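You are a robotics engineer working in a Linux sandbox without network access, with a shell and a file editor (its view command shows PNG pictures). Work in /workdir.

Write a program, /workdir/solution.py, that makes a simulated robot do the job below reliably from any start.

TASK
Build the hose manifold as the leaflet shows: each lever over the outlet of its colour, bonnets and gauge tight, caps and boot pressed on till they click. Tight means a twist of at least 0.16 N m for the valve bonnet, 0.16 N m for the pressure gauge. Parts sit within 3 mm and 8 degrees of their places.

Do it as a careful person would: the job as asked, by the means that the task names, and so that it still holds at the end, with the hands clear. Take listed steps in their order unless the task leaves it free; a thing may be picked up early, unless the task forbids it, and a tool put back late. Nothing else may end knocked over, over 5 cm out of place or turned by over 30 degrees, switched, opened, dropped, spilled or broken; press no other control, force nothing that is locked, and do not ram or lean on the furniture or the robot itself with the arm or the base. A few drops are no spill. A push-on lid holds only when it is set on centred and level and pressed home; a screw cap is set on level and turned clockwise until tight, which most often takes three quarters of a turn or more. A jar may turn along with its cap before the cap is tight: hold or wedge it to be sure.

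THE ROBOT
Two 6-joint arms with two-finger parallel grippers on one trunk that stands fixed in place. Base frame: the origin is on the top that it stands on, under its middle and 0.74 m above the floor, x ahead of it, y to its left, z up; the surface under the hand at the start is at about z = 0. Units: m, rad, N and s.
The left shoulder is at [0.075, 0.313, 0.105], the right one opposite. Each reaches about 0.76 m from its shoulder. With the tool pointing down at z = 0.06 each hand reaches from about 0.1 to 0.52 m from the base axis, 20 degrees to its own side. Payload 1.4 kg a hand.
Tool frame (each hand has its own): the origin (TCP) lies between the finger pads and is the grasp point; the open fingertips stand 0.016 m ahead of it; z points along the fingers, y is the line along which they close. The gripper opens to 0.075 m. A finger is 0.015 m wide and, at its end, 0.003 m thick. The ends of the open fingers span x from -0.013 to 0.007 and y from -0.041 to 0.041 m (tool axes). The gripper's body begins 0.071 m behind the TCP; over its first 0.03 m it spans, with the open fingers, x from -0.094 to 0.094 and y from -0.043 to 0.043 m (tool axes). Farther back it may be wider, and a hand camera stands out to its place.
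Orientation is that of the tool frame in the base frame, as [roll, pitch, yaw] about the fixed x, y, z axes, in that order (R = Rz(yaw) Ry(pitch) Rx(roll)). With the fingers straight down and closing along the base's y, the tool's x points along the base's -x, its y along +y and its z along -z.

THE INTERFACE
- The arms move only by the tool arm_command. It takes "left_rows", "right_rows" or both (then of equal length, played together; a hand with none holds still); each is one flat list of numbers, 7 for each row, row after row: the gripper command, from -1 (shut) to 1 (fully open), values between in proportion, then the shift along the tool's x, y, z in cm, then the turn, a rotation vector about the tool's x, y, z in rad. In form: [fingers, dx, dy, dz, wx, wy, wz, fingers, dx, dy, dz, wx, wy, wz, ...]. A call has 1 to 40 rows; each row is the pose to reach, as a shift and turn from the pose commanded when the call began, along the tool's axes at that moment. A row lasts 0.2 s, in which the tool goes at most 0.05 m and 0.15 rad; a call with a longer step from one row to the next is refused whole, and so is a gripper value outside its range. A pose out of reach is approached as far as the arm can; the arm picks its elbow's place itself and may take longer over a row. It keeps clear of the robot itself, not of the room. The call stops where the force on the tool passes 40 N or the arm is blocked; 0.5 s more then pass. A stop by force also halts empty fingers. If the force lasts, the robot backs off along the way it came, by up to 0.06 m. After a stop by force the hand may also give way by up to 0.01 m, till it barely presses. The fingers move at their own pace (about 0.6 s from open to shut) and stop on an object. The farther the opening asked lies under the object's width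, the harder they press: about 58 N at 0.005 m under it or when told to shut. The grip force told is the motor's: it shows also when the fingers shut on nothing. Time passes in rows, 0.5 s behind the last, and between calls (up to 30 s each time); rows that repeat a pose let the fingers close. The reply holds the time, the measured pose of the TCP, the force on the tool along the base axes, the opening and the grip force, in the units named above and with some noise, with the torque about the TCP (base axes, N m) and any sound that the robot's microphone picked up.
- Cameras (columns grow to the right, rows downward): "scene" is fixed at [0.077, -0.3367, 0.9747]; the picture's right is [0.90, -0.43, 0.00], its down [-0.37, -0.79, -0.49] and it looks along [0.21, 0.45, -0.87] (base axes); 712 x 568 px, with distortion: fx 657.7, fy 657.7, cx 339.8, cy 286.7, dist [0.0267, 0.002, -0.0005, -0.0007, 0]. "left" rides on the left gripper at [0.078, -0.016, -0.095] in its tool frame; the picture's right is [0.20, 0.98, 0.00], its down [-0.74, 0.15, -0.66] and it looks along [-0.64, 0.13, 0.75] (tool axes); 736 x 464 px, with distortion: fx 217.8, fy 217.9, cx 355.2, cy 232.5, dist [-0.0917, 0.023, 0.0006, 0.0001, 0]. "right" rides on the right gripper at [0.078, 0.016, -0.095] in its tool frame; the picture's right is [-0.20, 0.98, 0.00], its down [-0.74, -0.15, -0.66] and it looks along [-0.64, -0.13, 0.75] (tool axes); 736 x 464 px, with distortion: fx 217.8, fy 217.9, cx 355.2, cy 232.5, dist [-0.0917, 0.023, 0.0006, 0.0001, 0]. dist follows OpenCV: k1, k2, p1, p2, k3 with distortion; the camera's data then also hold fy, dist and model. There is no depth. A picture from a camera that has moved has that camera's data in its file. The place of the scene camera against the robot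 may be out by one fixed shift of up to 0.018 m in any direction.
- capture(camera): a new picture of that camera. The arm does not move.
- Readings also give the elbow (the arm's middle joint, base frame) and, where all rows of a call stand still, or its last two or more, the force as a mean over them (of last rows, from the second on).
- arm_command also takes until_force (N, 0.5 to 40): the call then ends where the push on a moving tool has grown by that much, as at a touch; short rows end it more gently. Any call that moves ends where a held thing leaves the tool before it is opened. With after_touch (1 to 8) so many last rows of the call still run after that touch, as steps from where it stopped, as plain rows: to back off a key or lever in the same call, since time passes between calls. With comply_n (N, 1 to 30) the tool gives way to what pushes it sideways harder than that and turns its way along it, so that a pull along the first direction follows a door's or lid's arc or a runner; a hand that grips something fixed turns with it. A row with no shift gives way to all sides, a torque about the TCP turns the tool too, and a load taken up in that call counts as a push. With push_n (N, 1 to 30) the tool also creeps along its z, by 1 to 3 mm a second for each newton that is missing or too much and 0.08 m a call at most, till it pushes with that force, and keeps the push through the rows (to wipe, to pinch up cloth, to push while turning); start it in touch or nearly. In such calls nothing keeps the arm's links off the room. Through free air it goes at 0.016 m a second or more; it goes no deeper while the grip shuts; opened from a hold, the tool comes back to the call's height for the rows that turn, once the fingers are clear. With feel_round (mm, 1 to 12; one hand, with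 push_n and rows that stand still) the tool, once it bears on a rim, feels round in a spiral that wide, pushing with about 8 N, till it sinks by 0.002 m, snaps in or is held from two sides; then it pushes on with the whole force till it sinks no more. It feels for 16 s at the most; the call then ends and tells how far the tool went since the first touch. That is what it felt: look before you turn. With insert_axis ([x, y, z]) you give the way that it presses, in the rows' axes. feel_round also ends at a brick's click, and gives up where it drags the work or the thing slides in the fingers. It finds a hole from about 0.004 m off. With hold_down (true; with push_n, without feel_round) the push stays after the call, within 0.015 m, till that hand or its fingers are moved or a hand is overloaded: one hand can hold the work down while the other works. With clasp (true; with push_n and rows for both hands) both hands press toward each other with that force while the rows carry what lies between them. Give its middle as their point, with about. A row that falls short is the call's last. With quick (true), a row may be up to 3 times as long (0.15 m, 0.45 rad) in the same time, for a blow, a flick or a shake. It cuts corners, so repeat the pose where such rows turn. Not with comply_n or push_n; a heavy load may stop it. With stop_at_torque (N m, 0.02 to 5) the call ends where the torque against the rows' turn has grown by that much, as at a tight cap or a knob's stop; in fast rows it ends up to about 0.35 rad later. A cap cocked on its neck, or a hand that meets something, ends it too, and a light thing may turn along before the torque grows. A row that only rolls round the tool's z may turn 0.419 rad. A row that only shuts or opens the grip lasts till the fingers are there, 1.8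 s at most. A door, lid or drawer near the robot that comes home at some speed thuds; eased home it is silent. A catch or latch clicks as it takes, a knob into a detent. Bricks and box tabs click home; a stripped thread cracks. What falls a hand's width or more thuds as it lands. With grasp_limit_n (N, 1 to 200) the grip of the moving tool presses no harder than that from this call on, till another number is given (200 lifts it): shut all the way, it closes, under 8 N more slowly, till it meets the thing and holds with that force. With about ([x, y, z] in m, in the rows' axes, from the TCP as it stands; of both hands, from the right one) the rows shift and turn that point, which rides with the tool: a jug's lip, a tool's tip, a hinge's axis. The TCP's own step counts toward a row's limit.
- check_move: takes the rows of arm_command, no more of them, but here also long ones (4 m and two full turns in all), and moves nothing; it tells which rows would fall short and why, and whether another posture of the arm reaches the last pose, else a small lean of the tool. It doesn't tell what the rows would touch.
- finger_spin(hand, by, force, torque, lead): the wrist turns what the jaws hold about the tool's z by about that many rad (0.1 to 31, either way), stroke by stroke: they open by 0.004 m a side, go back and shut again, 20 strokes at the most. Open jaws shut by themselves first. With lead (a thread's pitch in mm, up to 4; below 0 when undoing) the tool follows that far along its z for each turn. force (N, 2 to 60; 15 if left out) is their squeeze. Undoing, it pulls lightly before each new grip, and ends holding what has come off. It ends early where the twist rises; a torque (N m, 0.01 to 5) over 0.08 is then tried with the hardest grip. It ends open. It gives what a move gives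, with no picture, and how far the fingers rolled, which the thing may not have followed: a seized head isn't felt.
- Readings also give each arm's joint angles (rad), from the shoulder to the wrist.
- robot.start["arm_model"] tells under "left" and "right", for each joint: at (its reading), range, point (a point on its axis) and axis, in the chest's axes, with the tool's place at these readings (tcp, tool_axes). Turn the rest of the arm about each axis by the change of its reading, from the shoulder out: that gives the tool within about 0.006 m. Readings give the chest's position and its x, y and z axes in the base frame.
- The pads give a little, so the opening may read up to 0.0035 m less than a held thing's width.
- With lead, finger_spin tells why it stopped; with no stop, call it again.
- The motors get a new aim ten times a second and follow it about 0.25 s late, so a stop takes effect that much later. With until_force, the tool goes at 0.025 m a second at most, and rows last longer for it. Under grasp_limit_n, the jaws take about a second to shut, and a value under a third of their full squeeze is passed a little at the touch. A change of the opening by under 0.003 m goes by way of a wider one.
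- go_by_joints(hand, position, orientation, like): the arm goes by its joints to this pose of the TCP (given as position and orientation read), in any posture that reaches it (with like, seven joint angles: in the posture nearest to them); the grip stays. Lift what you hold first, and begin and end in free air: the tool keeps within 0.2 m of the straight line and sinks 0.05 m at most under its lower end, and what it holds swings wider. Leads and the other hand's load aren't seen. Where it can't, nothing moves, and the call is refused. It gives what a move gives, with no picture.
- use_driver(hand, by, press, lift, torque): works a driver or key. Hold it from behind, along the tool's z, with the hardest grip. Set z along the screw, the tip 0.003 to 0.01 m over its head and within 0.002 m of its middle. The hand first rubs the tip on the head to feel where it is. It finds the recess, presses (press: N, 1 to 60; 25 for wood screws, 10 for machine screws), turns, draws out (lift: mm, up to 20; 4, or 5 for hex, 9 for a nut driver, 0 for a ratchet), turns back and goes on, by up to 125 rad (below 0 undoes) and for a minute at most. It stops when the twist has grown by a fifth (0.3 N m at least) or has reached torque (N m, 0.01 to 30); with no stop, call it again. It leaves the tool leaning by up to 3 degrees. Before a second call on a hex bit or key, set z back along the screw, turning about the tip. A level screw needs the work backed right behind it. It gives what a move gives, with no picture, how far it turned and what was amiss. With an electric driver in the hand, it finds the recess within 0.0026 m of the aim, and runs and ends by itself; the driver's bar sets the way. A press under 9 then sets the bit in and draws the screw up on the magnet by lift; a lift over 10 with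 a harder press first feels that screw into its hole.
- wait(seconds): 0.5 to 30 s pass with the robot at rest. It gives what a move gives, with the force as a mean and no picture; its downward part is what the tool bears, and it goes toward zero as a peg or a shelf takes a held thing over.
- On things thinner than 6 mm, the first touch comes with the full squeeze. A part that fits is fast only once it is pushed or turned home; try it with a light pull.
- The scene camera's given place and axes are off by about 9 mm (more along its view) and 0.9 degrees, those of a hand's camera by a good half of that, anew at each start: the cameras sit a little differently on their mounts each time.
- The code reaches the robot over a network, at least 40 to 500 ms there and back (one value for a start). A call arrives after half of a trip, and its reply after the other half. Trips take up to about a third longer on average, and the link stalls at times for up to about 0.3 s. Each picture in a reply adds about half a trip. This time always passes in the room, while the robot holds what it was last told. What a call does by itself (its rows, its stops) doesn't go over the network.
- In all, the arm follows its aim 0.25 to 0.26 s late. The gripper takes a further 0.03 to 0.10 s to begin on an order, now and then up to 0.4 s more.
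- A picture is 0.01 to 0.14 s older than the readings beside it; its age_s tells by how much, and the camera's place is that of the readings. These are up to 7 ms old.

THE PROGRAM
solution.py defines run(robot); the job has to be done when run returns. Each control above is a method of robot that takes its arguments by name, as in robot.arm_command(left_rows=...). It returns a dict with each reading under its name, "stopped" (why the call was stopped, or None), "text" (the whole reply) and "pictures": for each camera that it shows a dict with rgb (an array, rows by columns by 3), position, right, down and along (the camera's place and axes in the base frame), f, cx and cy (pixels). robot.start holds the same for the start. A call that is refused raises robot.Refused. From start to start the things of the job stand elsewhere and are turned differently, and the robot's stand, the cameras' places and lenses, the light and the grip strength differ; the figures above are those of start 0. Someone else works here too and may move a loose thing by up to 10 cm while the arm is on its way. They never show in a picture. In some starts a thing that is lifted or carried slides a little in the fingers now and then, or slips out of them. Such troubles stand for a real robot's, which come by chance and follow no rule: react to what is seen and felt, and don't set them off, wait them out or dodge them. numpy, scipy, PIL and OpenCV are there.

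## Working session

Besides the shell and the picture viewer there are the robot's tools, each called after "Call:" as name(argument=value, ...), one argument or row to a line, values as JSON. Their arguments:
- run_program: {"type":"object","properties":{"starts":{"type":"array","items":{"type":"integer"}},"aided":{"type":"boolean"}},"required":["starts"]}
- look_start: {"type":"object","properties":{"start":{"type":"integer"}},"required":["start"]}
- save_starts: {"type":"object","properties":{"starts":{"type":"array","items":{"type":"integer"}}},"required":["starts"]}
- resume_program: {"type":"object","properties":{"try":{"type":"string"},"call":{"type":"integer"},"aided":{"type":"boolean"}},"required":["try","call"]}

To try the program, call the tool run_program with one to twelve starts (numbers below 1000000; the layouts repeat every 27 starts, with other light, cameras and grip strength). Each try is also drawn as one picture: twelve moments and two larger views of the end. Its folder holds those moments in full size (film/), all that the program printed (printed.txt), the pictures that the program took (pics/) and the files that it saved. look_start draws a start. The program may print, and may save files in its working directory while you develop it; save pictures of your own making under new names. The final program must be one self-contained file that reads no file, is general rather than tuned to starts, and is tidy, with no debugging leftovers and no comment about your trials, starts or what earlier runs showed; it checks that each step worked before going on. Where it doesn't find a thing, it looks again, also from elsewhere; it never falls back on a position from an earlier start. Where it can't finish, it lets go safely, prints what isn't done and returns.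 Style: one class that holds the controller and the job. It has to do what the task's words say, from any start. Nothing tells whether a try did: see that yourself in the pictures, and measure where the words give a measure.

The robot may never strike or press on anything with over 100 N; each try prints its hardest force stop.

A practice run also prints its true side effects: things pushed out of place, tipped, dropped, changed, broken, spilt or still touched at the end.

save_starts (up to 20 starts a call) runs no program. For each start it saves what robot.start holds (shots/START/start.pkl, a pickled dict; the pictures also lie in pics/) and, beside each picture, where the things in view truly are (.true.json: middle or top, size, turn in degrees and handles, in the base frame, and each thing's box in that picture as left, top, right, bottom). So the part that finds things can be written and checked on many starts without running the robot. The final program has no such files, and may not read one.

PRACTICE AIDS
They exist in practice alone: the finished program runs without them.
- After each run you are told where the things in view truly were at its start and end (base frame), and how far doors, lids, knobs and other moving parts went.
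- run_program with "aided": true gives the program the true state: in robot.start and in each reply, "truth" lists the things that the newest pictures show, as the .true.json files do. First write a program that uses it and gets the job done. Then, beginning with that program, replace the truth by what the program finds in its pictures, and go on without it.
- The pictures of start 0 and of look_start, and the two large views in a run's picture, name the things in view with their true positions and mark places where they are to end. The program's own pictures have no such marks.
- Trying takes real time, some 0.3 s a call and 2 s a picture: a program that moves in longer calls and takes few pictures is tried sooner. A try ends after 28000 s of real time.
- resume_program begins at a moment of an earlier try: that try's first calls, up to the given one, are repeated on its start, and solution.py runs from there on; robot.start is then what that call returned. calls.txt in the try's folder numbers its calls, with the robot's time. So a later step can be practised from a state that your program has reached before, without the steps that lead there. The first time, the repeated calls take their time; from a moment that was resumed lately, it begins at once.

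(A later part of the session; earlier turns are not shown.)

```bash
cd /workdir; wc -l src/*.py; cat src/a_head.py src/b_shapes.py
```

```text
  127 src/a_head.py
  321 src/b_shapes.py
  291 src/c_motion.py
  233 src/d_see.py
  793 src/e_job.py
 1765 total
"""Builds the hose manifold with two soft arms and their hand cameras."""
import re
from itertools import combinations, permutations, product
from types import SimpleNamespace as Record

import cv2
import numpy as np
from scipy.spatial.transform import Rotation

inv, norm, rad = np.linalg.inv, np.linalg.norm, np.radians
MM = 0.001


def turn(vector):
    return cv2.Rodrigues(np.asarray(vector, float))[0]


def turn_of(matrix):
    return Rotation.from_matrix(matrix).as_rotvec()


def pose(position=(0, 0, 0), axes=np.eye(3)):
    result = np.eye(4)
    result[:3, :3], result[:3, 3] = axes, position
    return result


def nudge(six):
    return pose(six[:3], turn(six[3:6]))


def upright(position, yaw=0.0):
    return pose(position, turn([0, 0, yaw]))


def hand_pose(position, yaw, tilt, roll=0.0):
    """Fingers down and leaning toward yaw by tilt; without roll they close along a level line."""
    return pose(position, turn([0, 0, yaw]) @ turn([0, np.pi - tilt, 0]) @ turn([0, 0, -roll]))


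def moved(frame, shift):
    return pose(frame[:3, 3] + shift, frame[:3, :3])


def carry(frame, points):
    return np.asarray(points, float) @ frame[:3, :3].T + frame[:3, 3]


def unit(vectors):
    return vectors / np.maximum(norm(vectors, axis=-1, keepdims=True), 1e-12)


def wrap(angle, period=2 * np.pi):
    return (angle + period / 2) % period - period / 2


def bearing(vector):
    return np.arctan2(vector[1], vector[0])


def polar(angle, length=1.0):
    return length * np.array([np.cos(angle), np.sin(angle), 0.0])


def tightness(room):
    """What it costs, against degrees of an awkward grasp, if the hand has only so much room."""
    return 2000 * max(0.012 - room, 0) + 8000 * max(0.004 - room, 0)


def without(items, item):
    return [other for other in items if other is not item]


UP = np.array([0.0, 0.0, 1.0])
TIP = pose((-0.002, 0, 0.016))  # the middle of the fingertips, in the tool frame
JOINTS = [0, 1, 3, 4, 5, 6]
STIFFNESS = np.array([80, 80, 80, 10, 10, 10.0])
FRICTION = np.array([8, 7.5, 19, 11, 11, 13]) * 1e-3  # rad by which a joint trails its command
LOAD_FRICTION = np.array([0, 1.4, 0, 0, 0, 0]) * 1e-3  # and by how much more for each N m that it bears
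ELBOW_STRAIGHT = 0.24
# How far an arm may be off: joint offsets, camera shift and turn, sag per N m, and its base's shift and lean.
ERROR_SIZES = np.r_[10, 30, 30, 50, 50, 50, [5] * 3, [10] * 3, [3] * 6, 15, 3, 5, 6, 15] * 1e-3
ERRORS = len(ERROR_SIZES)
# Corners of a finger in mm from the middle of the fingertips; y counts outward from its pad.
FINGER = np.array([(9, 0, 0), (-7, 0, 0), (9, 3, 0), (-7, 3, 0), (0, 30, -56), (9, 0, -81), (0, 20, -81),
                   (-92, 0, -81), (-92, 10, -81)])
OPEN_TIPS = np.array([(9.3, -39.5, 0), (9.3, 39.5, 0)]) * MM
WIDEST = 0.075
HANDLE_WIDTH = 0.0193  # of a lever
TRAVEL_HEIGHT = 0.145  # above everything on the table
SWING_REACH = 0.44  # short of the leaflet
FIRST_TWIST = rad(35)  # after which a thread holds against a pull
RELAY_COST = 30  # of putting a part down and taking it anew, against degrees of an awkward grasp
PITCH = 0.0926  # from valve to valve
PORT = np.array([0.084, 0, 0])  # from the middle valve


def part(width, grip, mass, home, edges, turns=0, clicks=False, tilt=10, proud=6):
    return Record(width=width * MM, grip=grip * MM, mass=mass, home=home * MM, edges=np.array(edges) * MM,
                  turns=turns, clicks=clicks, tilt=tilt, proud=proud * MM)


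# What the jaws read as they hold it; height of the fingertips over its foot (0: they feel for the table); mass;
# height of its foot when it is home; heights at which its foot must pass an edge on the way there.
PARTS = {
    "plug": part(13.4, 62, 0.32, 16, [72]),
    "ring": part(30.6, 0, 0.02, 64, [111, 90], proud=10),  # the bonnet pushes it home
    "bonnet": part(51.1, 10, 0.28, 62.5, [93, 72], turns=3),
    "gauge": part(43, 23, 0.16, 70.5, [79.4], turns=4, tilt=25),
    "boot": part(53.9, 9, 0.02, 90.5, [106], clicks=True),
    "collar": part(25.5, 0, 0.01, 84, [111, 90]),
    "cap": part(18, 0, 0.0, 111.5, [120], clicks=True),
    **{colour + " lever": part(22.1, 0, 0.11, 93, [120, 111]) for colour in ("green", "yellow", "blue")},
}
# Where to try a part that meets an edge: mm ahead and to the left.
SEARCH = [(0, 0), (0, 0), (1, 0), (-1, 0), (2, 0), (-2, 0), (0.5, 0.8), (0.5, -0.8), (-1, 0.8), (-1, -0.8), (3, 0), (-3, 0)]
# Places to look from: heading, reach, height, tilt, roll (degrees and m).
LOOKOUTS = {
    "right": [(30, 0.3, 0.16, 10, 0), (45, 0.42, 0.165, 17, 0), (66, 0.31, 0.15, 6, -75), (60, 0.22, 0.145, 2, 0),
              (40, 0.3, 0.15, 6, 75), (20, 0.36, 0.24, 28, 0), (12, 0.43, 0.16, 17, 0), (5, 0.3, 0.15, 6, 75),
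              (25, 0.33, 0.145, 6, -70), (-12, 0.36, 0.15, 12, 0), (-15, 0.22, 0.145, 2, 0), (15, 0.18, 0.14, 2, 0)],
    "left": [(-45, 0.22, 0.145, 2, 0), (-35, 0.3, 0.15, 6, 75), (-30, 0.42, 0.165, 17, 0), (-15, 0.3, 0.15, 6, -75),
             (-8, 0.33, 0.24, 28, 0), (2, 0.42, 0.165, 17, 0), (15, 0.3, 0.15, 6, 75), (30, 0.42, 0.165, 17, 75),
             (35, 0.44, 0.16, 20, 0), (18, 0.42, 0.165, 17, -75), (45, 0.54, 0.165, 33, -75), (45, 0.3, 0.15, 6, -75),
             (45, 0.19, 0.145, 2, -75), (15, 0.18, 0.14, 2, 0), (45, 0.33, 0.24, 28, 0), (65, 0.42, 0.165, 17, 0),
             (75, 0.2, 0.145, 2, 0)],
}

# ------------------------------------------------------------------ shapes (lengths in mm)

PLAIN, RED, BRASS, GREEN, BLUE, BLACK, WHITE, STEEL = range(8)
ALONG_X, ALONG_Y = turn([0, np.pi / 2, 0]), turn([-np.pi / 2, 0, 0])


def solid(half, low, high, colour, hole=None, at=(0, 0, 0), axes=np.eye(3), edges="TBStb"):
    """A cylinder (half is a radius) or a block (half is a pair). Its edges are those at the Top, Bottom
    and Sides, and at the top and bottom of its hole."""
    return Record(round=np.isscalar(half), half=np.array(half) * MM, low=low * MM, high=high * MM, colour=colour,
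                  hole=None if hole is None else np.array(hole) * MM, frame=pose(np.array(at) * MM, axes), edges=edges)


def placed(solids, frame):
    return [Record(**{**vars(s), "frame": frame @ s.frame}) for s in solids]


def lever_shape(colour):
    return [solid((13.3, 11.1), 0, 14.8, STEEL, (6.6, 4.3), edges="TBSt"),
            solid((10, 5.3), 3, 11.3, STEEL, at=(23.3, 0, 0), edges="T"),
            solid((27.3, 9.3), 2, 13, colour, at=(60.3, 0, 0), edges="TB")]


SHAPES = {
    "plug": [solid(15.75, 0, 47.6, BRASS), solid(7, 47.6, 74, STEEL), solid((5.65, 3.8), 74, 95, STEEL),
             solid(3.25, 95, 104, STEEL)],
    "ring": [solid(15.5, 0.5, 13.7, WHITE, 7.3)],
    "bonnet": [solid(25.3, 0, 21.4, BRASS, 7.5, edges="TBSt")],
    "gauge": [solid(21.7, 17, 37, STEEL, edges="BS"), solid(19.7, 36, 37.3, WHITE, edges="T"), solid(6, 0, 17, BRASS)],
    "boot": [solid(27, 0, 19.8, BLACK, 19.6, edges="TBSt")],
    "collar": [solid(13.1, 0.7, 8.3, BLACK, 7.55)],
    "green lever": lever_shape(GREEN), "yellow lever": lever_shape(BRASS), "blue lever": lever_shape(BLUE),
    "cap": [solid(9.5, 0.5, 9.7, RED), solid(6.5, 9.7, 12.8, RED, edges="T")],
    "stand": [solid((30, 30), 0, 5, BRASS, edges="T"), solid(20, 5, 19, BRASS, 7.4, edges="TBSt")],
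    "seat": [solid(20.4, 61, 72, BRASS, 16.6, edges="TSt"), solid(26, 5, 58, RED, 17, edges="")],
    "port": [solid(13, 76, 79.4, BRASS, 6.4, edges="Tt"), solid(24, 5, 60, RED, edges="")],
}
# The plug with a round head, while it isn't known which way its flats lie.
ANY_PLUG = [*SHAPES["plug"][:2], solid(6, 74, 95, STEEL, edges=""), SHAPES["plug"][3]]
BODY = [solid((33, 126), 0, 60, RED, at=(62, 0, 0)), solid((30, 44), 0, 82, STEEL, at=(106, 0, 0)),
        *(solid((53, 26), 0, 58, RED, at=(-22, side * PITCH / MM, 0)) for side in (1, 0, -1))]
ROBOT = [solid(53, 0, 58, BLACK), solid(38, 58, 110, BLACK), solid(20, 110, 1000, BLACK),
         *(solid((45, 100), 0, 12, BLACK, at=(55, y, 0)) for y in (300, -300))]
ARM_BASE = [solid(50, 0, 140, BLACK)]
LEAFLET = [solid((100, 215), 0, 300, WHITE, at=(94, 0, -34), axes=turn([0, rad(20), 0]))]  # from the middle of its foot


def leaning(angle, foot):
    """The pose of a round thing that has tipped over the edge of its foot."""
    return pose((0, 0, foot * MM * abs(np.sin(rad(angle)))), turn([0, rad(angle), 0]))


ALL_ROUND = rad(np.arange(0, 360, 12))
STANDING = [(np.eye(4), [0.0])]
RESTS = {"gauge": STANDING + [(leaning(47, 6), ALL_ROUND), (leaning(90, 21.7), ALL_ROUND)],
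         "plug": STANDING + [(leaning(90, 16), ALL_ROUND)], "stand": [(np.eye(4), ALL_ROUND[:8])]}


def stances(kind):
    """The ways in which a thing may be put down."""
    return [np.eye(4)] + [leaning(angle, 6) for angle in (47, -47) if kind == "gauge"]


def shape_of(kind):
    return ANY_PLUG if kind == "plug" else SHAPES[kind]


def main_solid(kind):
    return next(s for s in SHAPES[kind] if s.colour != STEEL)


def middle_of(kind, main=None):
    main = main or main_solid(kind)
    return main.frame[:3, 3] + UP * (main.high if main.colour == WHITE else (main.low + main.high) / 2)


def top_of(solids):
    return max(s.high + s.frame[2, 3] for s in solids)


def clearance(solids, points):
    """How far each point stays off the solids, which count as reaching down to the table."""
    least = np.full(len(points), 1.0)
    for s in solids:
        local = (points - s.frame[:3, 3]) @ s.frame[:3, :3]
        beside = norm(local[:, :2], axis=1) - s.half if s.round else (abs(local[:, :2]) - s.half).max(1)
        below = s.low - local[:, 2] if s.frame[2, 2] < 0.95 else -1
        least = np.minimum(least, np.maximum(np.maximum(beside, below), local[:, 2] - s.high))
    return least


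def hand_points():
    """Points all over one finger, and over the gripper's body and camera."""
    lines = np.vstack([np.linspace(*ends, 12) for ends in combinations(FINGER, 2)])
    finger = lines[np.unique(np.round(lines / 8), axis=0, return_index=True)[1]]
    body = list(product(range(-92, 97, 17), range(-44, 45, 22), [-87]))
    camera = unit(np.array(list(product((-1, 0, 1), repeat=3)), float)) * [20, 36, 20] + [80, 0, -111]
    return finger * MM, np.vstack([body, camera]) * MM


FINGER_POINTS, PALM_POINTS = hand_points()


def chord(is_round, half, start, direction):
    """Where rays enter and leave an endless cylinder or square tube."""
    start, direction = start[:2], np.where(abs(direction[:, :2]) < 1e-9, 1e-9, direction[:, :2])
    if is_round:
        a, b = (direction ** 2).sum(1), direction @ start
        root = np.sqrt(np.maximum(b * b - a * (start @ start - half * half), 0))
        return (-b - root) / a, (-b + root) / a
    one, other = (-half - start) / direction, (half - start) / direction
    return np.minimum(one, other).max(1), np.maximum(one, other).min(1)


def cast(solids, eye, rays):
    """How far each ray goes, in lengths of itself, and the colour that it meets."""
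    reach, colour = np.full(len(rays), np.inf), np.full(len(rays), -1)
    for s in solids:
        start, direction = (eye - s.frame[:3, 3]) @ s.frame[:3, :3], rays @ s.frame[:3, :3]
        slope = np.where(abs(direction[:, 2]) < 1e-9, 1e-9, direction[:, 2])
        one, other = (s.low + 1e-4 - start[2]) / slope, (s.high - 1e-4 - start[2]) / slope
        enter, leave = chord(s.round, s.half - 1e-4, start, direction)
        enter, leave = np.maximum(enter, np.minimum(one, other)), np.minimum(leave, np.maximum(one, other))
        inside = np.zeros(len(rays), bool)
        if s.hole is not None:
            hole_in, hole_out = chord(s.round, s.hole + 1e-4, start, direction)
            inside = (hole_in < enter) & (enter < hole_out)
            enter = np.where(inside, hole_out, enter)
        hit = (enter < leave) & (enter > 0) & (enter < reach)
        reach[hit], colour[hit] = enter[hit], np.where(inside, STEEL, s.colour)[hit]
    return reach, colour


def edges_of(solids, eye, step):
    """Points on the edges and outlines of solids, and the direction of the edge at each."""
    all_points, all_directions = [], []
    for s in solids:
        seen_from, points, directions, lines = carry(inv(s.frame), eye), [], [], []
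        for half, z, name in ((s.half, s.high, "T"), (s.half, s.low, "B"), (s.hole, s.high, "t"), (s.hole, s.low, "b")):
            if half is None or name not in s.edges:
                continue
            if s.round:
                angles = np.linspace(0, 2 * np.pi, max(12, int(2 * np.pi * half / step)), endpoint=False)
                points.append(np.c_[half * np.cos(angles), half * np.sin(angles), z + 0 * angles])
                directions.append(np.c_[-np.sin(angles), np.cos(angles), 0 * angles])
            else:
                corners = [(*(half * sign), z) for sign in ((1, 1), (-1, 1), (-1, -1), (1, -1))]
                lines += [(corners[i - 1], corners[i]) for i in range(4)]
        if "S" in s.edges:
            feet = [] if s.round else [s.half * (i, j) for i in (1, -1) for j in (1, -1)]
            if s.round and norm(seen_from[:2]) > 1.05 * s.half:
                spread = np.arccos(s.half / norm(seen_from[:2]))
                feet = [polar(bearing(seen_from) + side * spread, s.half)[:2] for side in (1, -1)]
            lines += [((*foot, s.low), (*foot, s.high)) for foot in feet]
        for first, last in np.array(lines):
            count = max(2, int(norm(last - first) / step))
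            points.append(first + (last - first) * (np.arange(count)[:, None] + 0.5) / count)
            directions.append(np.tile(unit(last - first), (count, 1)))
        if points:
            all_points.append(carry(s.frame, np.vstack(points)))
            all_directions.append(np.vstack(directions) @ s.frame[:3, :3].T)
    return np.vstack(all_points), np.vstack(all_directions)


# ------------------------------------------------------------------ pictures


def camera_pose(picture):
    axes = np.transpose([picture["right"], picture["down"], picture["along"]])
    return pose(picture["position"], Rotation.from_matrix(axes).as_matrix())


def read_pose(reply, hand):
    return pose(reply[hand + "_position"], Rotation.from_euler("xyz", reply[hand + "_orientation"]).as_matrix()) @ TIP


def to_pixels(view, points):
    """Where points, given in the camera's frame, show in the picture."""
    depth = np.maximum(points[..., 2], 1e-3)
    x, y = points[..., 0] / depth, points[..., 1] / depth
    k1, k2, p1, p2, k3 = view.distortion
    r = x * x + y * y
    gain = 1 + r * (k1 + r * (k2 + r * k3))
    return np.stack([x * gain + 2 * p1 * x * y + p2 * (r + 2 * x * x),
                     y * gain + p1 * (r + 2 * y * y) + 2 * p2 * x * y], -1) * view.focal + view.centre


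def project(view, points):
    return to_pixels(view, carry(inv(view.pose), points))


def rays_of(view, pixels):
    """The directions, in the base frame, in which pixels look."""
    seen = np.clip((np.reshape(pixels, (-1, 2)) - view.centre) / view.focal, -1.8, 1.8)
    flat = np.c_[seen, np.ones(len(seen))]
    for _ in range(8):
        flat[:, :2] += 0.7 * (seen - (to_pixels(view, flat) - view.centre) / view.focal)
    return unit(flat @ view.pose[:3, :3].T)


def on_level(view, pixels, height):
    rays, eye = rays_of(view, pixels), view.pose[:3, 3]
    return eye + rays * ((height - eye[2]) / np.minimum(rays[:, 2], -1e-3))[:, None]


def value_at(image, pixels):
    height, width = image.shape[:2]
    return image[np.clip(np.round(pixels[..., 1]), 0, height - 1).astype(int),
                 np.clip(np.round(pixels[..., 0]), 0, width - 1).astype(int)]


def colours_of(image, grey):
    """Names the colour of each pixel; grey is the colour of the table."""
    hue, saturation, value = cv2.split(cv2.cvtColor((image * (grey.mean() / grey)).astype(np.float32), cv2.COLOR_RGB2HSV))
    light = image.mean(2)
    small = cv2.resize(light.astype(np.uint8), None, fx=0.25, fy=0.25, interpolation=cv2.INTER_AREA)
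    around = cv2.resize(cv2.medianBlur(small, 27), light.shape[::-1]).astype(np.float32)
    colours = np.zeros(light.shape, np.uint8)
    colours[(light > np.minimum(1.1 * around + 3, (around + 255) / 2)) & (saturation < 0.25)] = WHITE
    colours[(light < 0.6 * around) | (value < 0.42 * np.median(light[:350]))] = BLACK
    strong = (saturation > 0.3) & (saturation * value > 16)
    for colour, low, high in ((BRASS, 21, 66), (GREEN, 85, 175), (BLUE, 195, 250)):
        colours[strong & (hue > low) & (hue < high)] = colour
    colours[strong & (saturation > 0.42) & ((hue < 21) | (hue > 340))] = RED
    return colours


def outline(view, solids, frame, blockers=()):
    """The visible edges of solids at frame: their points (in that frame), pixels and normals in the picture."""
    eye = carry(inv(frame), view.pose[:3, 3])
    points, directions = edges_of(solids, eye, norm(eye - solids[0].frame[:3, 3] - UP * solids[0].high) / 150)
    to_camera = inv(view.pose) @ frame
    pixels = to_pixels(view, carry(to_camera, points))
    along = unit(to_pixels(view, carry(to_camera, points + 1e-4 * directions)) - pixels)
    shows = value_at(view.open, pixels) & (carry(to_camera, points)[:, 2] > 0.02)
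    shows &= cast([*solids, *placed(blockers, inv(frame))], eye, points - eye)[0] > 0.999
    return points[shows], pixels[shows], along[shows][:, ::-1] * [1, -1]


def nearest_edges(view, pixels, normals, window):
    """How far along each normal the picture has an edge, and how distinct that edge is (0 to 1)."""
    steps = np.arange(-window - 1.5, window + 1.51, 0.5)
    where = (pixels[:, None] + normals[:, None] * steps[:, None]).astype(np.float32)
    profile = cv2.remap(view.image, where[..., 0], where[..., 1], cv2.INTER_LINEAR, borderMode=cv2.BORDER_REPLICATE)
    slope, steps = norm(profile[:, 2:] - profile[:, :-2], axis=2), steps[1:-1]
    peaks = (slope[:, 1:-1] >= slope[:, :-2]) & (slope[:, 1:-1] > slope[:, 2:])
    best = (peaks * np.sqrt(slope[:, 1:-1]) * np.exp(-0.5 * (steps[1:-1] / window) ** 2)).argmax(1) + 1
    before, peak, after = (slope[np.arange(len(pixels)), best + i] for i in (-1, 0, 1))
    offset = steps[best] + np.clip(0.25 * (before - after) / np.minimum(before - 2 * peak + after, -1e-6), -0.5, 0.5)
    return offset, peaks.any(1) * np.clip((peak - 3) / 12, 0, 1)


def edge_score(view, solids, frame):
    _, pixels, normals = outline(view, solids, frame)
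    if len(pixels) < 12:
        return 0.0
    offsets, weights = nearest_edges(view, pixels, normals, 3)
    return (weights * np.exp(-0.1 * offsets ** 2)).mean()


def best_shift(view, pixels, normals, window):
    """The shift in the picture that lays most of an outline onto edges."""
    steps = np.arange(-window, window + 1)
    shifts = np.stack(np.meshgrid(steps, steps), -1).reshape(-1, 2)
    where = pixels[:, None] + shifts
    right, down = ((value_at(view.image, where + e) - value_at(view.image, where - e)) / 2 for e in np.eye(2))
    across = norm(right * normals[:, None, :1] + down * normals[:, None, 1:], axis=2)
    along = norm(right * normals[:, None, 1:] - down * normals[:, None, :1], axis=2)
    scores = np.clip((across - along) / (across + 6), 0, 1).mean(0)
    return shifts[(scores * (1 - 0.15 * (norm(shifts, axis=1) / window) ** 2)).argmax()]


def fit(view, solids, frame, spread, search=0, blockers=(), pivot=(0, 0, 0), axes=np.eye(3)):
    """Lays solids onto the edges in a picture, starting from frame.

    spread tells how far the frame may be off: shifts along axes, and turns about the base's axes at pivot.
    Returns the new frame and the share of the outline that lies on edges."""
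    spread, state, anchor = np.array(spread, float) + 1e-7, np.zeros(6), carry(frame, pivot)

    def frame_at(six):
        return pose(anchor + axes @ six[:3], turn(six[3:])) @ pose(-anchor) @ frame

    for window in ((0,) if search else ()) + (3, 2, 1.5, 1.5):
        points, pixels, normals = outline(view, solids, frame_at(state), blockers)
        if len(points) < 12:
            return frame, 0.0
        if window:
            offsets, weights = nearest_edges(view, pixels, normals, window)
        else:
            offsets, weights = normals @ best_shift(view, pixels, normals, search), np.ones(len(points))
        jacobian = np.transpose([((project(view, carry(frame_at(state + 1e-5 * e), points)) - pixels) * normals).sum(1)
                                 for e in np.eye(6)]) / 1e-5
        weights = weights * min(1, 80 / len(points))
        step = np.zeros(6)
        for scale in (window + 1, window / 2 + 0.1, window / 3 + 0.1):
            robust = weights / (1 + ((offsets - jacobian @ step) / scale) ** 2)
            step = np.linalg.solve(jacobian.T @ (jacobian * robust[:, None]) + np.diag(spread ** -2),
                                   jacobian.T @ (offsets * robust) - state / spread ** 2)
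        state = state + step
    on_edges = (abs(offsets - jacobian @ step) < 0.8) * weights / min(1, 80 / len(points))
    return frame_at(state), on_edges.mean()


def colour_match(view, solids, frame, blockers=()):
    """How well the colours in the picture are those of solids at frame (0 to 1), and the share that is in view."""
    solids = placed(solids, frame)
    corners = project(view, edges_of(solids, view.pose[:3, 3], 0.008)[0])
    low, high = corners.min(0), corners.max(0)
    low, high = low - 0.12 * (high - low) - 2, high + 0.12 * (high - low) + 2
    pixels = np.stack(np.meshgrid(*np.linspace(low, high, 28).T), -1).reshape(-1, 2)
    rays, eye = rays_of(view, pixels), view.pose[:3, 3]
    reach, expected = cast(solids, eye, rays)
    shows = value_at(view.open, pixels) & (cast(blockers, eye, rays)[0] >= reach)
    seen, outside = value_at(view.colours, pixels), shows & (expected < 0)
    patches = [(colour, shows & (expected == colour)) for colour in dict.fromkeys(s.colour for s in solids)]
    patches = [(colour, where) for colour, where in patches if colour != STEEL and where.sum() >= 10]
    if not patches:
        return 0.0, 0.0
    right = min((seen[where] == colour).mean() for colour, where in patches if where.sum() >= patches[0][1].sum())
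    return right - (seen[outside] == patches[0][0]).sum() / max(outside.sum(), 100), shows[expected >= 0].mean()
```

```bash
cd /workdir; cat src/c_motion.py
```

```text
class Trouble(Exception):
    """A step did not work."""


class DeadEnd(Exception):
    """A step can't be done."""


class ManifoldBuilder:
    def __init__(self, robot):
        self.robot, self.reply = robot, robot.start
        self.left, self.right = self.arms = [self.make_arm(name) for name in ("left", "right")]
        self.shots, self.marks, self.things = [], [], []  # pictures, all things ever seen, and those that lie about
        self.body, self.valves, self.port, self.leaflet = None, [], None, []
        self.tried = []  # grasps that were tried since the last one that worked
        self.fast = False  # whether the part in work has clicked home or has been screwed tight

    # ---------------------------------------------------------------- the arms

    def make_arm(self, name):
        start = self.robot.start
        model, chest = start["arm_model"][name], np.array(start["chest position"])
        tcp = pose(model["tcp"] + chest, Rotation.from_matrix(np.transpose(model["tool_axes"])).as_matrix())
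        arm = Record(name=name, side=1 if name == "left" else -1, tip=tcp @ TIP, opening=WIDEST,
                     zero=np.array(model["at"])[JOINTS], limits=np.array(model["range"])[JOINTS].T,
                     points=np.array(model["point"])[JOINTS] + chest, axes=unit(np.array(model["axis"])[JOINTS]),
                     errors=np.zeros(ERRORS), grey=None, width=start[name + "_width"], held=None, parked=False,
                     in_step=False, touches=[])
        arm.base = arm.points[0] * [1, 1, 0]
        arm.mount = inv(read_pose(start, name)) @ camera_pose(start["pictures"][name])
        arm.q = arm.aim = arm.zero
        return arm

    def forward(self, arm, q):
        """The fingertips' pose, and a point and the axis of each joint."""
        rotation, shift, points, axes = np.eye(3), np.zeros(3), [], []
        for point, axis, angle in zip(arm.points, arm.axes, q - arm.zero):
            points.append(rotation @ point + shift)
            axes.append(rotation @ axis)
            rotation = rotation @ turn(axis * angle)
            shift = points[-1] - rotation @ point
        return pose(shift, rotation) @ arm.tip, np.array(points), np.array(axes)

    def jacobian(self, arm, q, point=None):
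        tip, points, axes = self.forward(arm, q)
        return np.vstack([np.cross(axes, (tip[:3, 3] if point is None else point) - points).T, axes.T])

    def inverse(self, arm, goal, q=None, margin=0.0):
        """Joint angles for a pose of the fingertips, or None if it is out of reach."""
        if q is None:
            q = np.array([bearing(goal[:3, 3] - arm.base) * arm.axes[0, 2], 0.4, 1.4, 1.2, np.pi / 2, 0])
        weights = np.array([1, 1, 1, 0.2, 0.2, 0.2])
        for _ in range(25):
            tip, points, axes = self.forward(arm, q)
            error = np.r_[goal[:3, 3] - tip[:3, 3], cv2.Rodrigues(goal[:3, :3] @ tip[:3, :3].T)[0].ravel()] * weights
            if norm(error) < 2e-5:
                return q
            jacobian = np.vstack([np.cross(axes, tip[:3, 3] - points).T, axes.T]) * weights[:, None]
            step = jacobian.T @ np.linalg.solve(jacobian @ jacobian.T + 1e-6 * np.eye(6), error)
            q = np.clip(q + step * min(1, 0.5 / abs(step).max()), arm.limits[0] + margin, arm.limits[1] - margin)
        return None

    def weight_torque(self, arm, q):
        tip, points, axes = self.forward(arm, q)
        masses = [(1.5, (points[1] + points[2]) / 2, 2), (1.0, (points[2] + points[3]) / 2, 3),
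                  (0.45, points[4], 4), (0.4, points[5], 5), (0.7, carry(tip, [0, 0, -0.106]), 6)]
        return sum(mass * (np.cross(centre - points, -9.81 * UP) * axes).sum(1) * (np.arange(6) < joints)
                   for mass, centre, joints in masses)

    def bend(self, arm, q, errors):
        """By how much the joints truly lie off their readings."""
        return errors[:6] + errors[12:18] * self.weight_torque(arm, q)

    def footing(self, arm, errors):
        return pose(arm.base) @ nudge(np.r_[errors[18:], 0]) @ pose(-arm.base)

    def tip(self, arm, q=None, errors=None):
        """Where the fingertips truly are."""
        q, errors = arm.q if q is None else q, arm.errors if errors is None else errors
        return self.footing(arm, errors) @ self.forward(arm, q + self.bend(arm, q, errors))[0]

    def tip_height(self, arm, q=None, errors=None):
        """The height of the fingertips' lowest corner."""
        return carry(self.tip(arm, q, errors), FINGER[:2] * MM)[:, 2].min()

    def joints_for(self, arm, goal, q=None, margin=0.03):
        """The joint readings at which the fingertips truly are at goal, or None."""
        q = self.inverse(arm, inv(self.footing(arm, arm.errors)) @ goal, q)
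        if q is None:
            return None
        q = q - self.bend(arm, q - arm.errors[:6], arm.errors)
        inside = (q > arm.limits[0] + margin).all() and (q < arm.limits[1] - margin).all()
        return q if inside and q[2] > ELBOW_STRAIGHT + 4 * margin else None

    def blend(self, arm, tip, q, doubt):
        """The joint angles that best agree with a read pose and with the angles q, which may be off by doubt."""
        here, noise = self.forward(arm, q)[0], np.repeat([0.0001, 0.0006], 3)
        error = np.r_[(tip - here)[:3, 3], turn_of(tip[:3, :3] @ here[:3, :3].T)] / noise
        jacobian = self.jacobian(arm, q) / noise[:, None]
        return q + np.linalg.solve(jacobian.T @ jacobian + np.eye(6) / doubt ** 2, jacobian.T @ error)

    def note(self, arm, reply):
        self.reply = reply
        [self.say("   >>", l[:200]) for l in reply["text"].split("\n") if not l.startswith(("time", "left", "right", "chest", "taken", "stops so", "head pan"))] #D
        arm.q = self.blend(arm, read_pose(reply, arm.name), np.array(reply[arm.name + "_joint angles"])[JOINTS], 0.0008)
        arm.width = reply[arm.name + "_width"]
        sounds = [word for word in re.findall("[a-z]+", reply["text"]) if word in ("snap", "pop")]
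        if sounds:
            self.fast = sounds[-1] == "snap"

    def take_command(self, arm, q):
        """Makes the commanded pose known exactly."""
        tcp = self.forward(arm, q)[0] @ inv(TIP)
        reply = self.robot.go_by_joints(hand=arm.name, position=tcp[:3, 3].tolist(),
                                        orientation=Rotation.from_matrix(tcp[:3, :3]).as_euler("xyz").tolist())
        arm.aim, arm.in_step = q, True
        self.note(arm, reply)

    def rows_for(self, arm, path):
        origin, numbers = inv(self.forward(arm, arm.aim)[0] @ inv(TIP)), []
        for q in path:
            step = origin @ self.forward(arm, q)[0] @ inv(TIP)
            numbers += [np.clip(2 * arm.opening / WIDEST - 1, -1, 1), *step[:3, 3] * 100, *turn_of(step[:3, :3])]
        return {arm.name + "_rows": [float(x) for x in numbers]}

    def drive(self, arm, path, opening=None, **options):
        """Commands the joint angles in path, one row each, with more rows where a step is too long."""
        if opening is not None:
            arm.opening = opening
        rows, last = [], arm.aim
        for q in np.clip(path, *(arm.limits + [[0.003], [-0.003]])):
            step = inv(self.forward(arm, last)[0] @ inv(TIP)) @ self.forward(arm, q)[0] @ inv(TIP)
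            count = int(max(norm(step[:3, 3]) / 0.042, norm(turn_of(step[:3, :3])) / 0.13)) + 1
            rows += [last + (q - last) * (i + 1) / count for i in range(count)]
            last = q
        for first in range(0, len(rows), 40):
            q = rows[first:first + 40][-1]
            before = arm.q #D
            reply = self.robot.arm_command(**self.rows_for(arm, rows[first:first + 40]), **options)
            arm.aim = arm.q if reply["stopped"] else q
            self.note(arm, reply)
            self.robot.lags.append((arm.side, arm.held and arm.held.kind, before, q, arm.q, rows[-4:], self.weight_torque(arm, arm.q), self.jacobian(arm, arm.q)[2])) #D
            if reply["stopped"] or "out of reach" in reply["text"]:
                arm.aim, arm.in_step = arm.q, False
            if arm.held and ("left the tool" in reply["text"] or arm.width < arm.held.width - 0.005):
                kind, arm.held = arm.held.kind, None
                raise Trouble(f"the {kind} slipped out of the fingers")
            if arm.aim is not q:
                return False
        return True

    def lead_for(self, arm, change, q=None):
        """How far the command must be ahead for the joints to move by change against friction and the held load."""
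        q = arm.q if q is None else q
        friction = FRICTION + LOAD_FRICTION * abs(self.weight_torque(arm, q))
        load = PARTS[arm.held.kind].mass * 9.81 * self.jacobian(arm, q)[2] / STIFFNESS if arm.held else 0
        return load + np.clip(change / 0.002, -1, 1) * friction

    def follow(self, arm, path, opening=None, rest=1, **options):
        """Moves the joints along path, allowing for their friction."""
        before = [arm.q, *path]
        aims = [q + self.lead_for(arm, q - before[max(i - 1, 0)], q) for i, q in enumerate(path)]
        return self.drive(arm, aims + aims[-1:] * rest, opening, **options)

    def joint_path(self, arm, poses):
        """Joint angles for poses. Where one is out of reach, the hand leans outward till it isn't."""
        path = [arm.q]
        for goal in poses:
            across = polar(bearing(goal[:3, 3] - arm.base) - np.pi / 2)
            leans = (pose(goal[:3, 3], turn(across * rad(lean)) @ goal[:3, :3]) for lean in range(0, 60, 2))
            solutions = (self.joints_for(arm, leaned, path[-1], margin=0.01) for leaned in leans)
            path.append(next((q for q in solutions if q is not None), None))
            if path[-1] is None:
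                raise Trouble("a place is out of reach")
        return path[1:]

    def glide(self, arm, goal, step=0.015, **options):
        """Moves the fingertips in a straight line."""
        start = self.tip(arm)
        shift, twist = goal[:3, 3] - start[:3, 3], turn_of(goal[:3, :3] @ start[:3, :3].T)
        count = int(max(norm(shift) / step, norm(twist) / 0.1)) + 1
        poses = [pose(start[:3, 3] + shift * share, turn(twist * share) @ start[:3, :3])
                 for share in np.arange(1, count + 1) / count]
        return self.follow(arm, self.joint_path(arm, poses), **options)

    def swing(self, arm, start, goal):
        """Poses from start to goal that go round the arm's base."""
        first, last = (bearing(end[:3, 3] - arm.base) for end in (start, goal))
        one, other = inv(upright(arm.base, first)) @ start, inv(upright(arm.base, last)) @ goal
        rolls = [wrap(bearing(end[:3, 1]) - np.pi / 2) for end in (one, other)]
        levels = [turn([0, 0, -roll]) @ end[:3, :3] for roll, end in zip(rolls, (one, other))]
        twist = turn_of(levels[1] @ levels[0].T)
        count = int(max((abs(last - first) * 0.5 + norm(other[:3, 3] - one[:3, 3])) / 0.035,
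                        (abs(last - first) + abs(rolls[1] - rolls[0]) + norm(twist)) / 0.13)) + 1
        return [upright(arm.base, first + (last - first) * share) @ pose(
            one[:3, 3] + (other[:3, 3] - one[:3, 3]) * share,
            turn([0, 0, rolls[0] + (rolls[1] - rolls[0]) * share]) @ turn(twist * share) @ levels[0])
            for share in np.arange(1, count + 1) / count]

    def route(self, arm, goal):
        """Joint angles that go up, round the arm's base over everything, and down to goal."""
        stops = []
        for end in (self.tip(arm), goal):
            hanging = max(end[2, 3] - carry(end, PALM_POINTS)[:, 2].min(), PARTS[arm.held.kind].grip if arm.held else 0)
            over = moved(end, UP * max(TRAVEL_HEIGHT + hanging - end[2, 3], 0))
            outward = end[:3, 3] * [1, 1, 0] - arm.base
            stops.append([end, over, moved(over, unit(outward) * min(SWING_REACH - norm(outward), 0))])
        nearby = norm((stops[0][0] - goal)[:2, 3]) < 0.06
        stops = stops[0][:3 - nearby] + stops[1][:3 - nearby][::-1]
        return self.joint_path(arm, [p for leg in zip(stops, stops[1:]) for p in self.swing(arm, *leg)])

    def rise(self, arm):
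        self.glide(arm, moved(self.tip(arm), UP * max(TRAVEL_HEIGHT - self.tip(arm)[2, 3], 0)), 0.01)

    def fly(self, arm, goal, opening=None):
        if arm.parked:
            self.park(without(self.arms, arm)[0])
        arm.parked = False
        if not arm.in_step:
            self.rise(arm)
            self.take_command(arm, arm.q)
        if not self.follow(arm, self.route(arm, goal), opening, rest=2):
            raise Trouble("the arm was stopped on its way")

    def park(self, arm):
        if not arm.parked:
            heading = arm.side * rad(40)
            self.fly(arm, hand_pose(arm.base + polar(heading, 0.27) + UP * 0.17, heading, rad(14)))
            arm.parked = True

    def steer(self, arm, goal, tolerance, point=(0, 0, 0), height_tolerance=0.0015, tries=7):
        """Brings a point of the hand to goal with three joints, while friction holds the others still.

        Two wrist joints move it over the table, the shoulder moves it up and down. A joint sticks
        on a short step, so it is tapped along by pulses."""
        extra = np.zeros(6)
        for attempt in range(tries + 1):
            here = carry(self.tip(arm), point)
            miss = goal - here
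            if attempt == tries or (norm(miss[:2]) < tolerance and abs(miss[2]) < height_tolerance):
                self.say("      steer", attempt, miss) #D
                return
            jacobian, change = self.jacobian(arm, arm.q + arm.errors[:6], here)[:3], np.zeros(6)
            change[[1, 3, 4]] = np.linalg.lstsq(jacobian[:, [1, 3, 4]], miss, rcond=0.03)[0]
            if abs(change[1] * jacobian[2, 1]) < 0.8 * height_tolerance:
                change[[1, 3, 4]] = 0, *np.linalg.lstsq(jacobian[:2, 3:5], miss[:2], rcond=0.03)[0]
            change[3:5] *= abs(change[3:5]) * norm(jacobian[:2, 3:5], axis=0) > 0.6 * tolerance
            start, way, short = arm.q, np.sign(change), (abs(change) < 0.009) & (STIFFNESS < 20)
            extra *= extra * way > 0
            step = start + 0.9 * change + self.lead_for(arm, way) + extra
            self.drive(arm, [step + short * (1.3 * change + 0.7 * FRICTION * way),
                             np.where(short, start + change + self.lead_for(arm, 0 * way), step)])
            extra += way * 0.004 * ((arm.q - start) * way < 0.4 * abs(change))

    def dip(self, arm, depth, rows=2):
        """Lowers (or lifts) the hand by the shoulder alone, which hardly moves it sideways; returns how far it sank."""
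        height, change = self.tip(arm)[2, 3], np.zeros(6)
        change[1] = -depth / self.jacobian(arm, arm.q)[2, 1]
        lead = self.lead_for(arm, np.sign(change))
        self.drive(arm, [arm.q + lead + change * (row + 1) / rows for row in range(rows)])
        return height - self.tip(arm)[2, 3]

    def dip_drift(self, arm, depth):
        """Where the hand gets to by such a dip."""
        way = self.jacobian(arm, arm.q)[:3, 1]
        return -way / way[2] * depth

    def touch_down(self, arm):
        """Lowers the hand till it bears on something."""
        step = 0.02 * abs(self.jacobian(arm, arm.q)[2, 1])
        for _ in range(6):
            sunk = self.dip(arm, step, rows=3)
            self.say("      touch", step, sunk, self.tip(arm)[:3, 3]) #D
            if sunk < 0.4 * step:
                return self.rest(arm)
        raise Trouble("the hand found nothing to bear on")

    def press(self, arm, force, point=(0, 0, 0)):
        """Presses straight down with a point of the hand for a moment."""
        start, load = arm.q, self.lead_for(arm, np.zeros(6))
        twist = self.jacobian(arm, start, carry(self.tip(arm), point))[2] * -force / STIFFNESS
        lead = self.lead_for(arm, np.clip(twist / 20, -0.001, 0.001))
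        self.drive(arm, [start + lead + twist * share for share in (0.2, 0.4, 0.6, 0.8, 1, 1)])
        self.say("   press", force, self.tip(arm)[:3, 3], self.reply[arm.name + "_wrist_force"]) #D
        self.drive(arm, [start + load] * 2)

    def rest(self, arm, opening=None):
        """Takes all strain off the arm where it stands, and sets the jaws."""
        self.drive(arm, [arm.q + self.lead_for(arm, np.zeros(6))] * (1 if opening is None else 4), opening)
```

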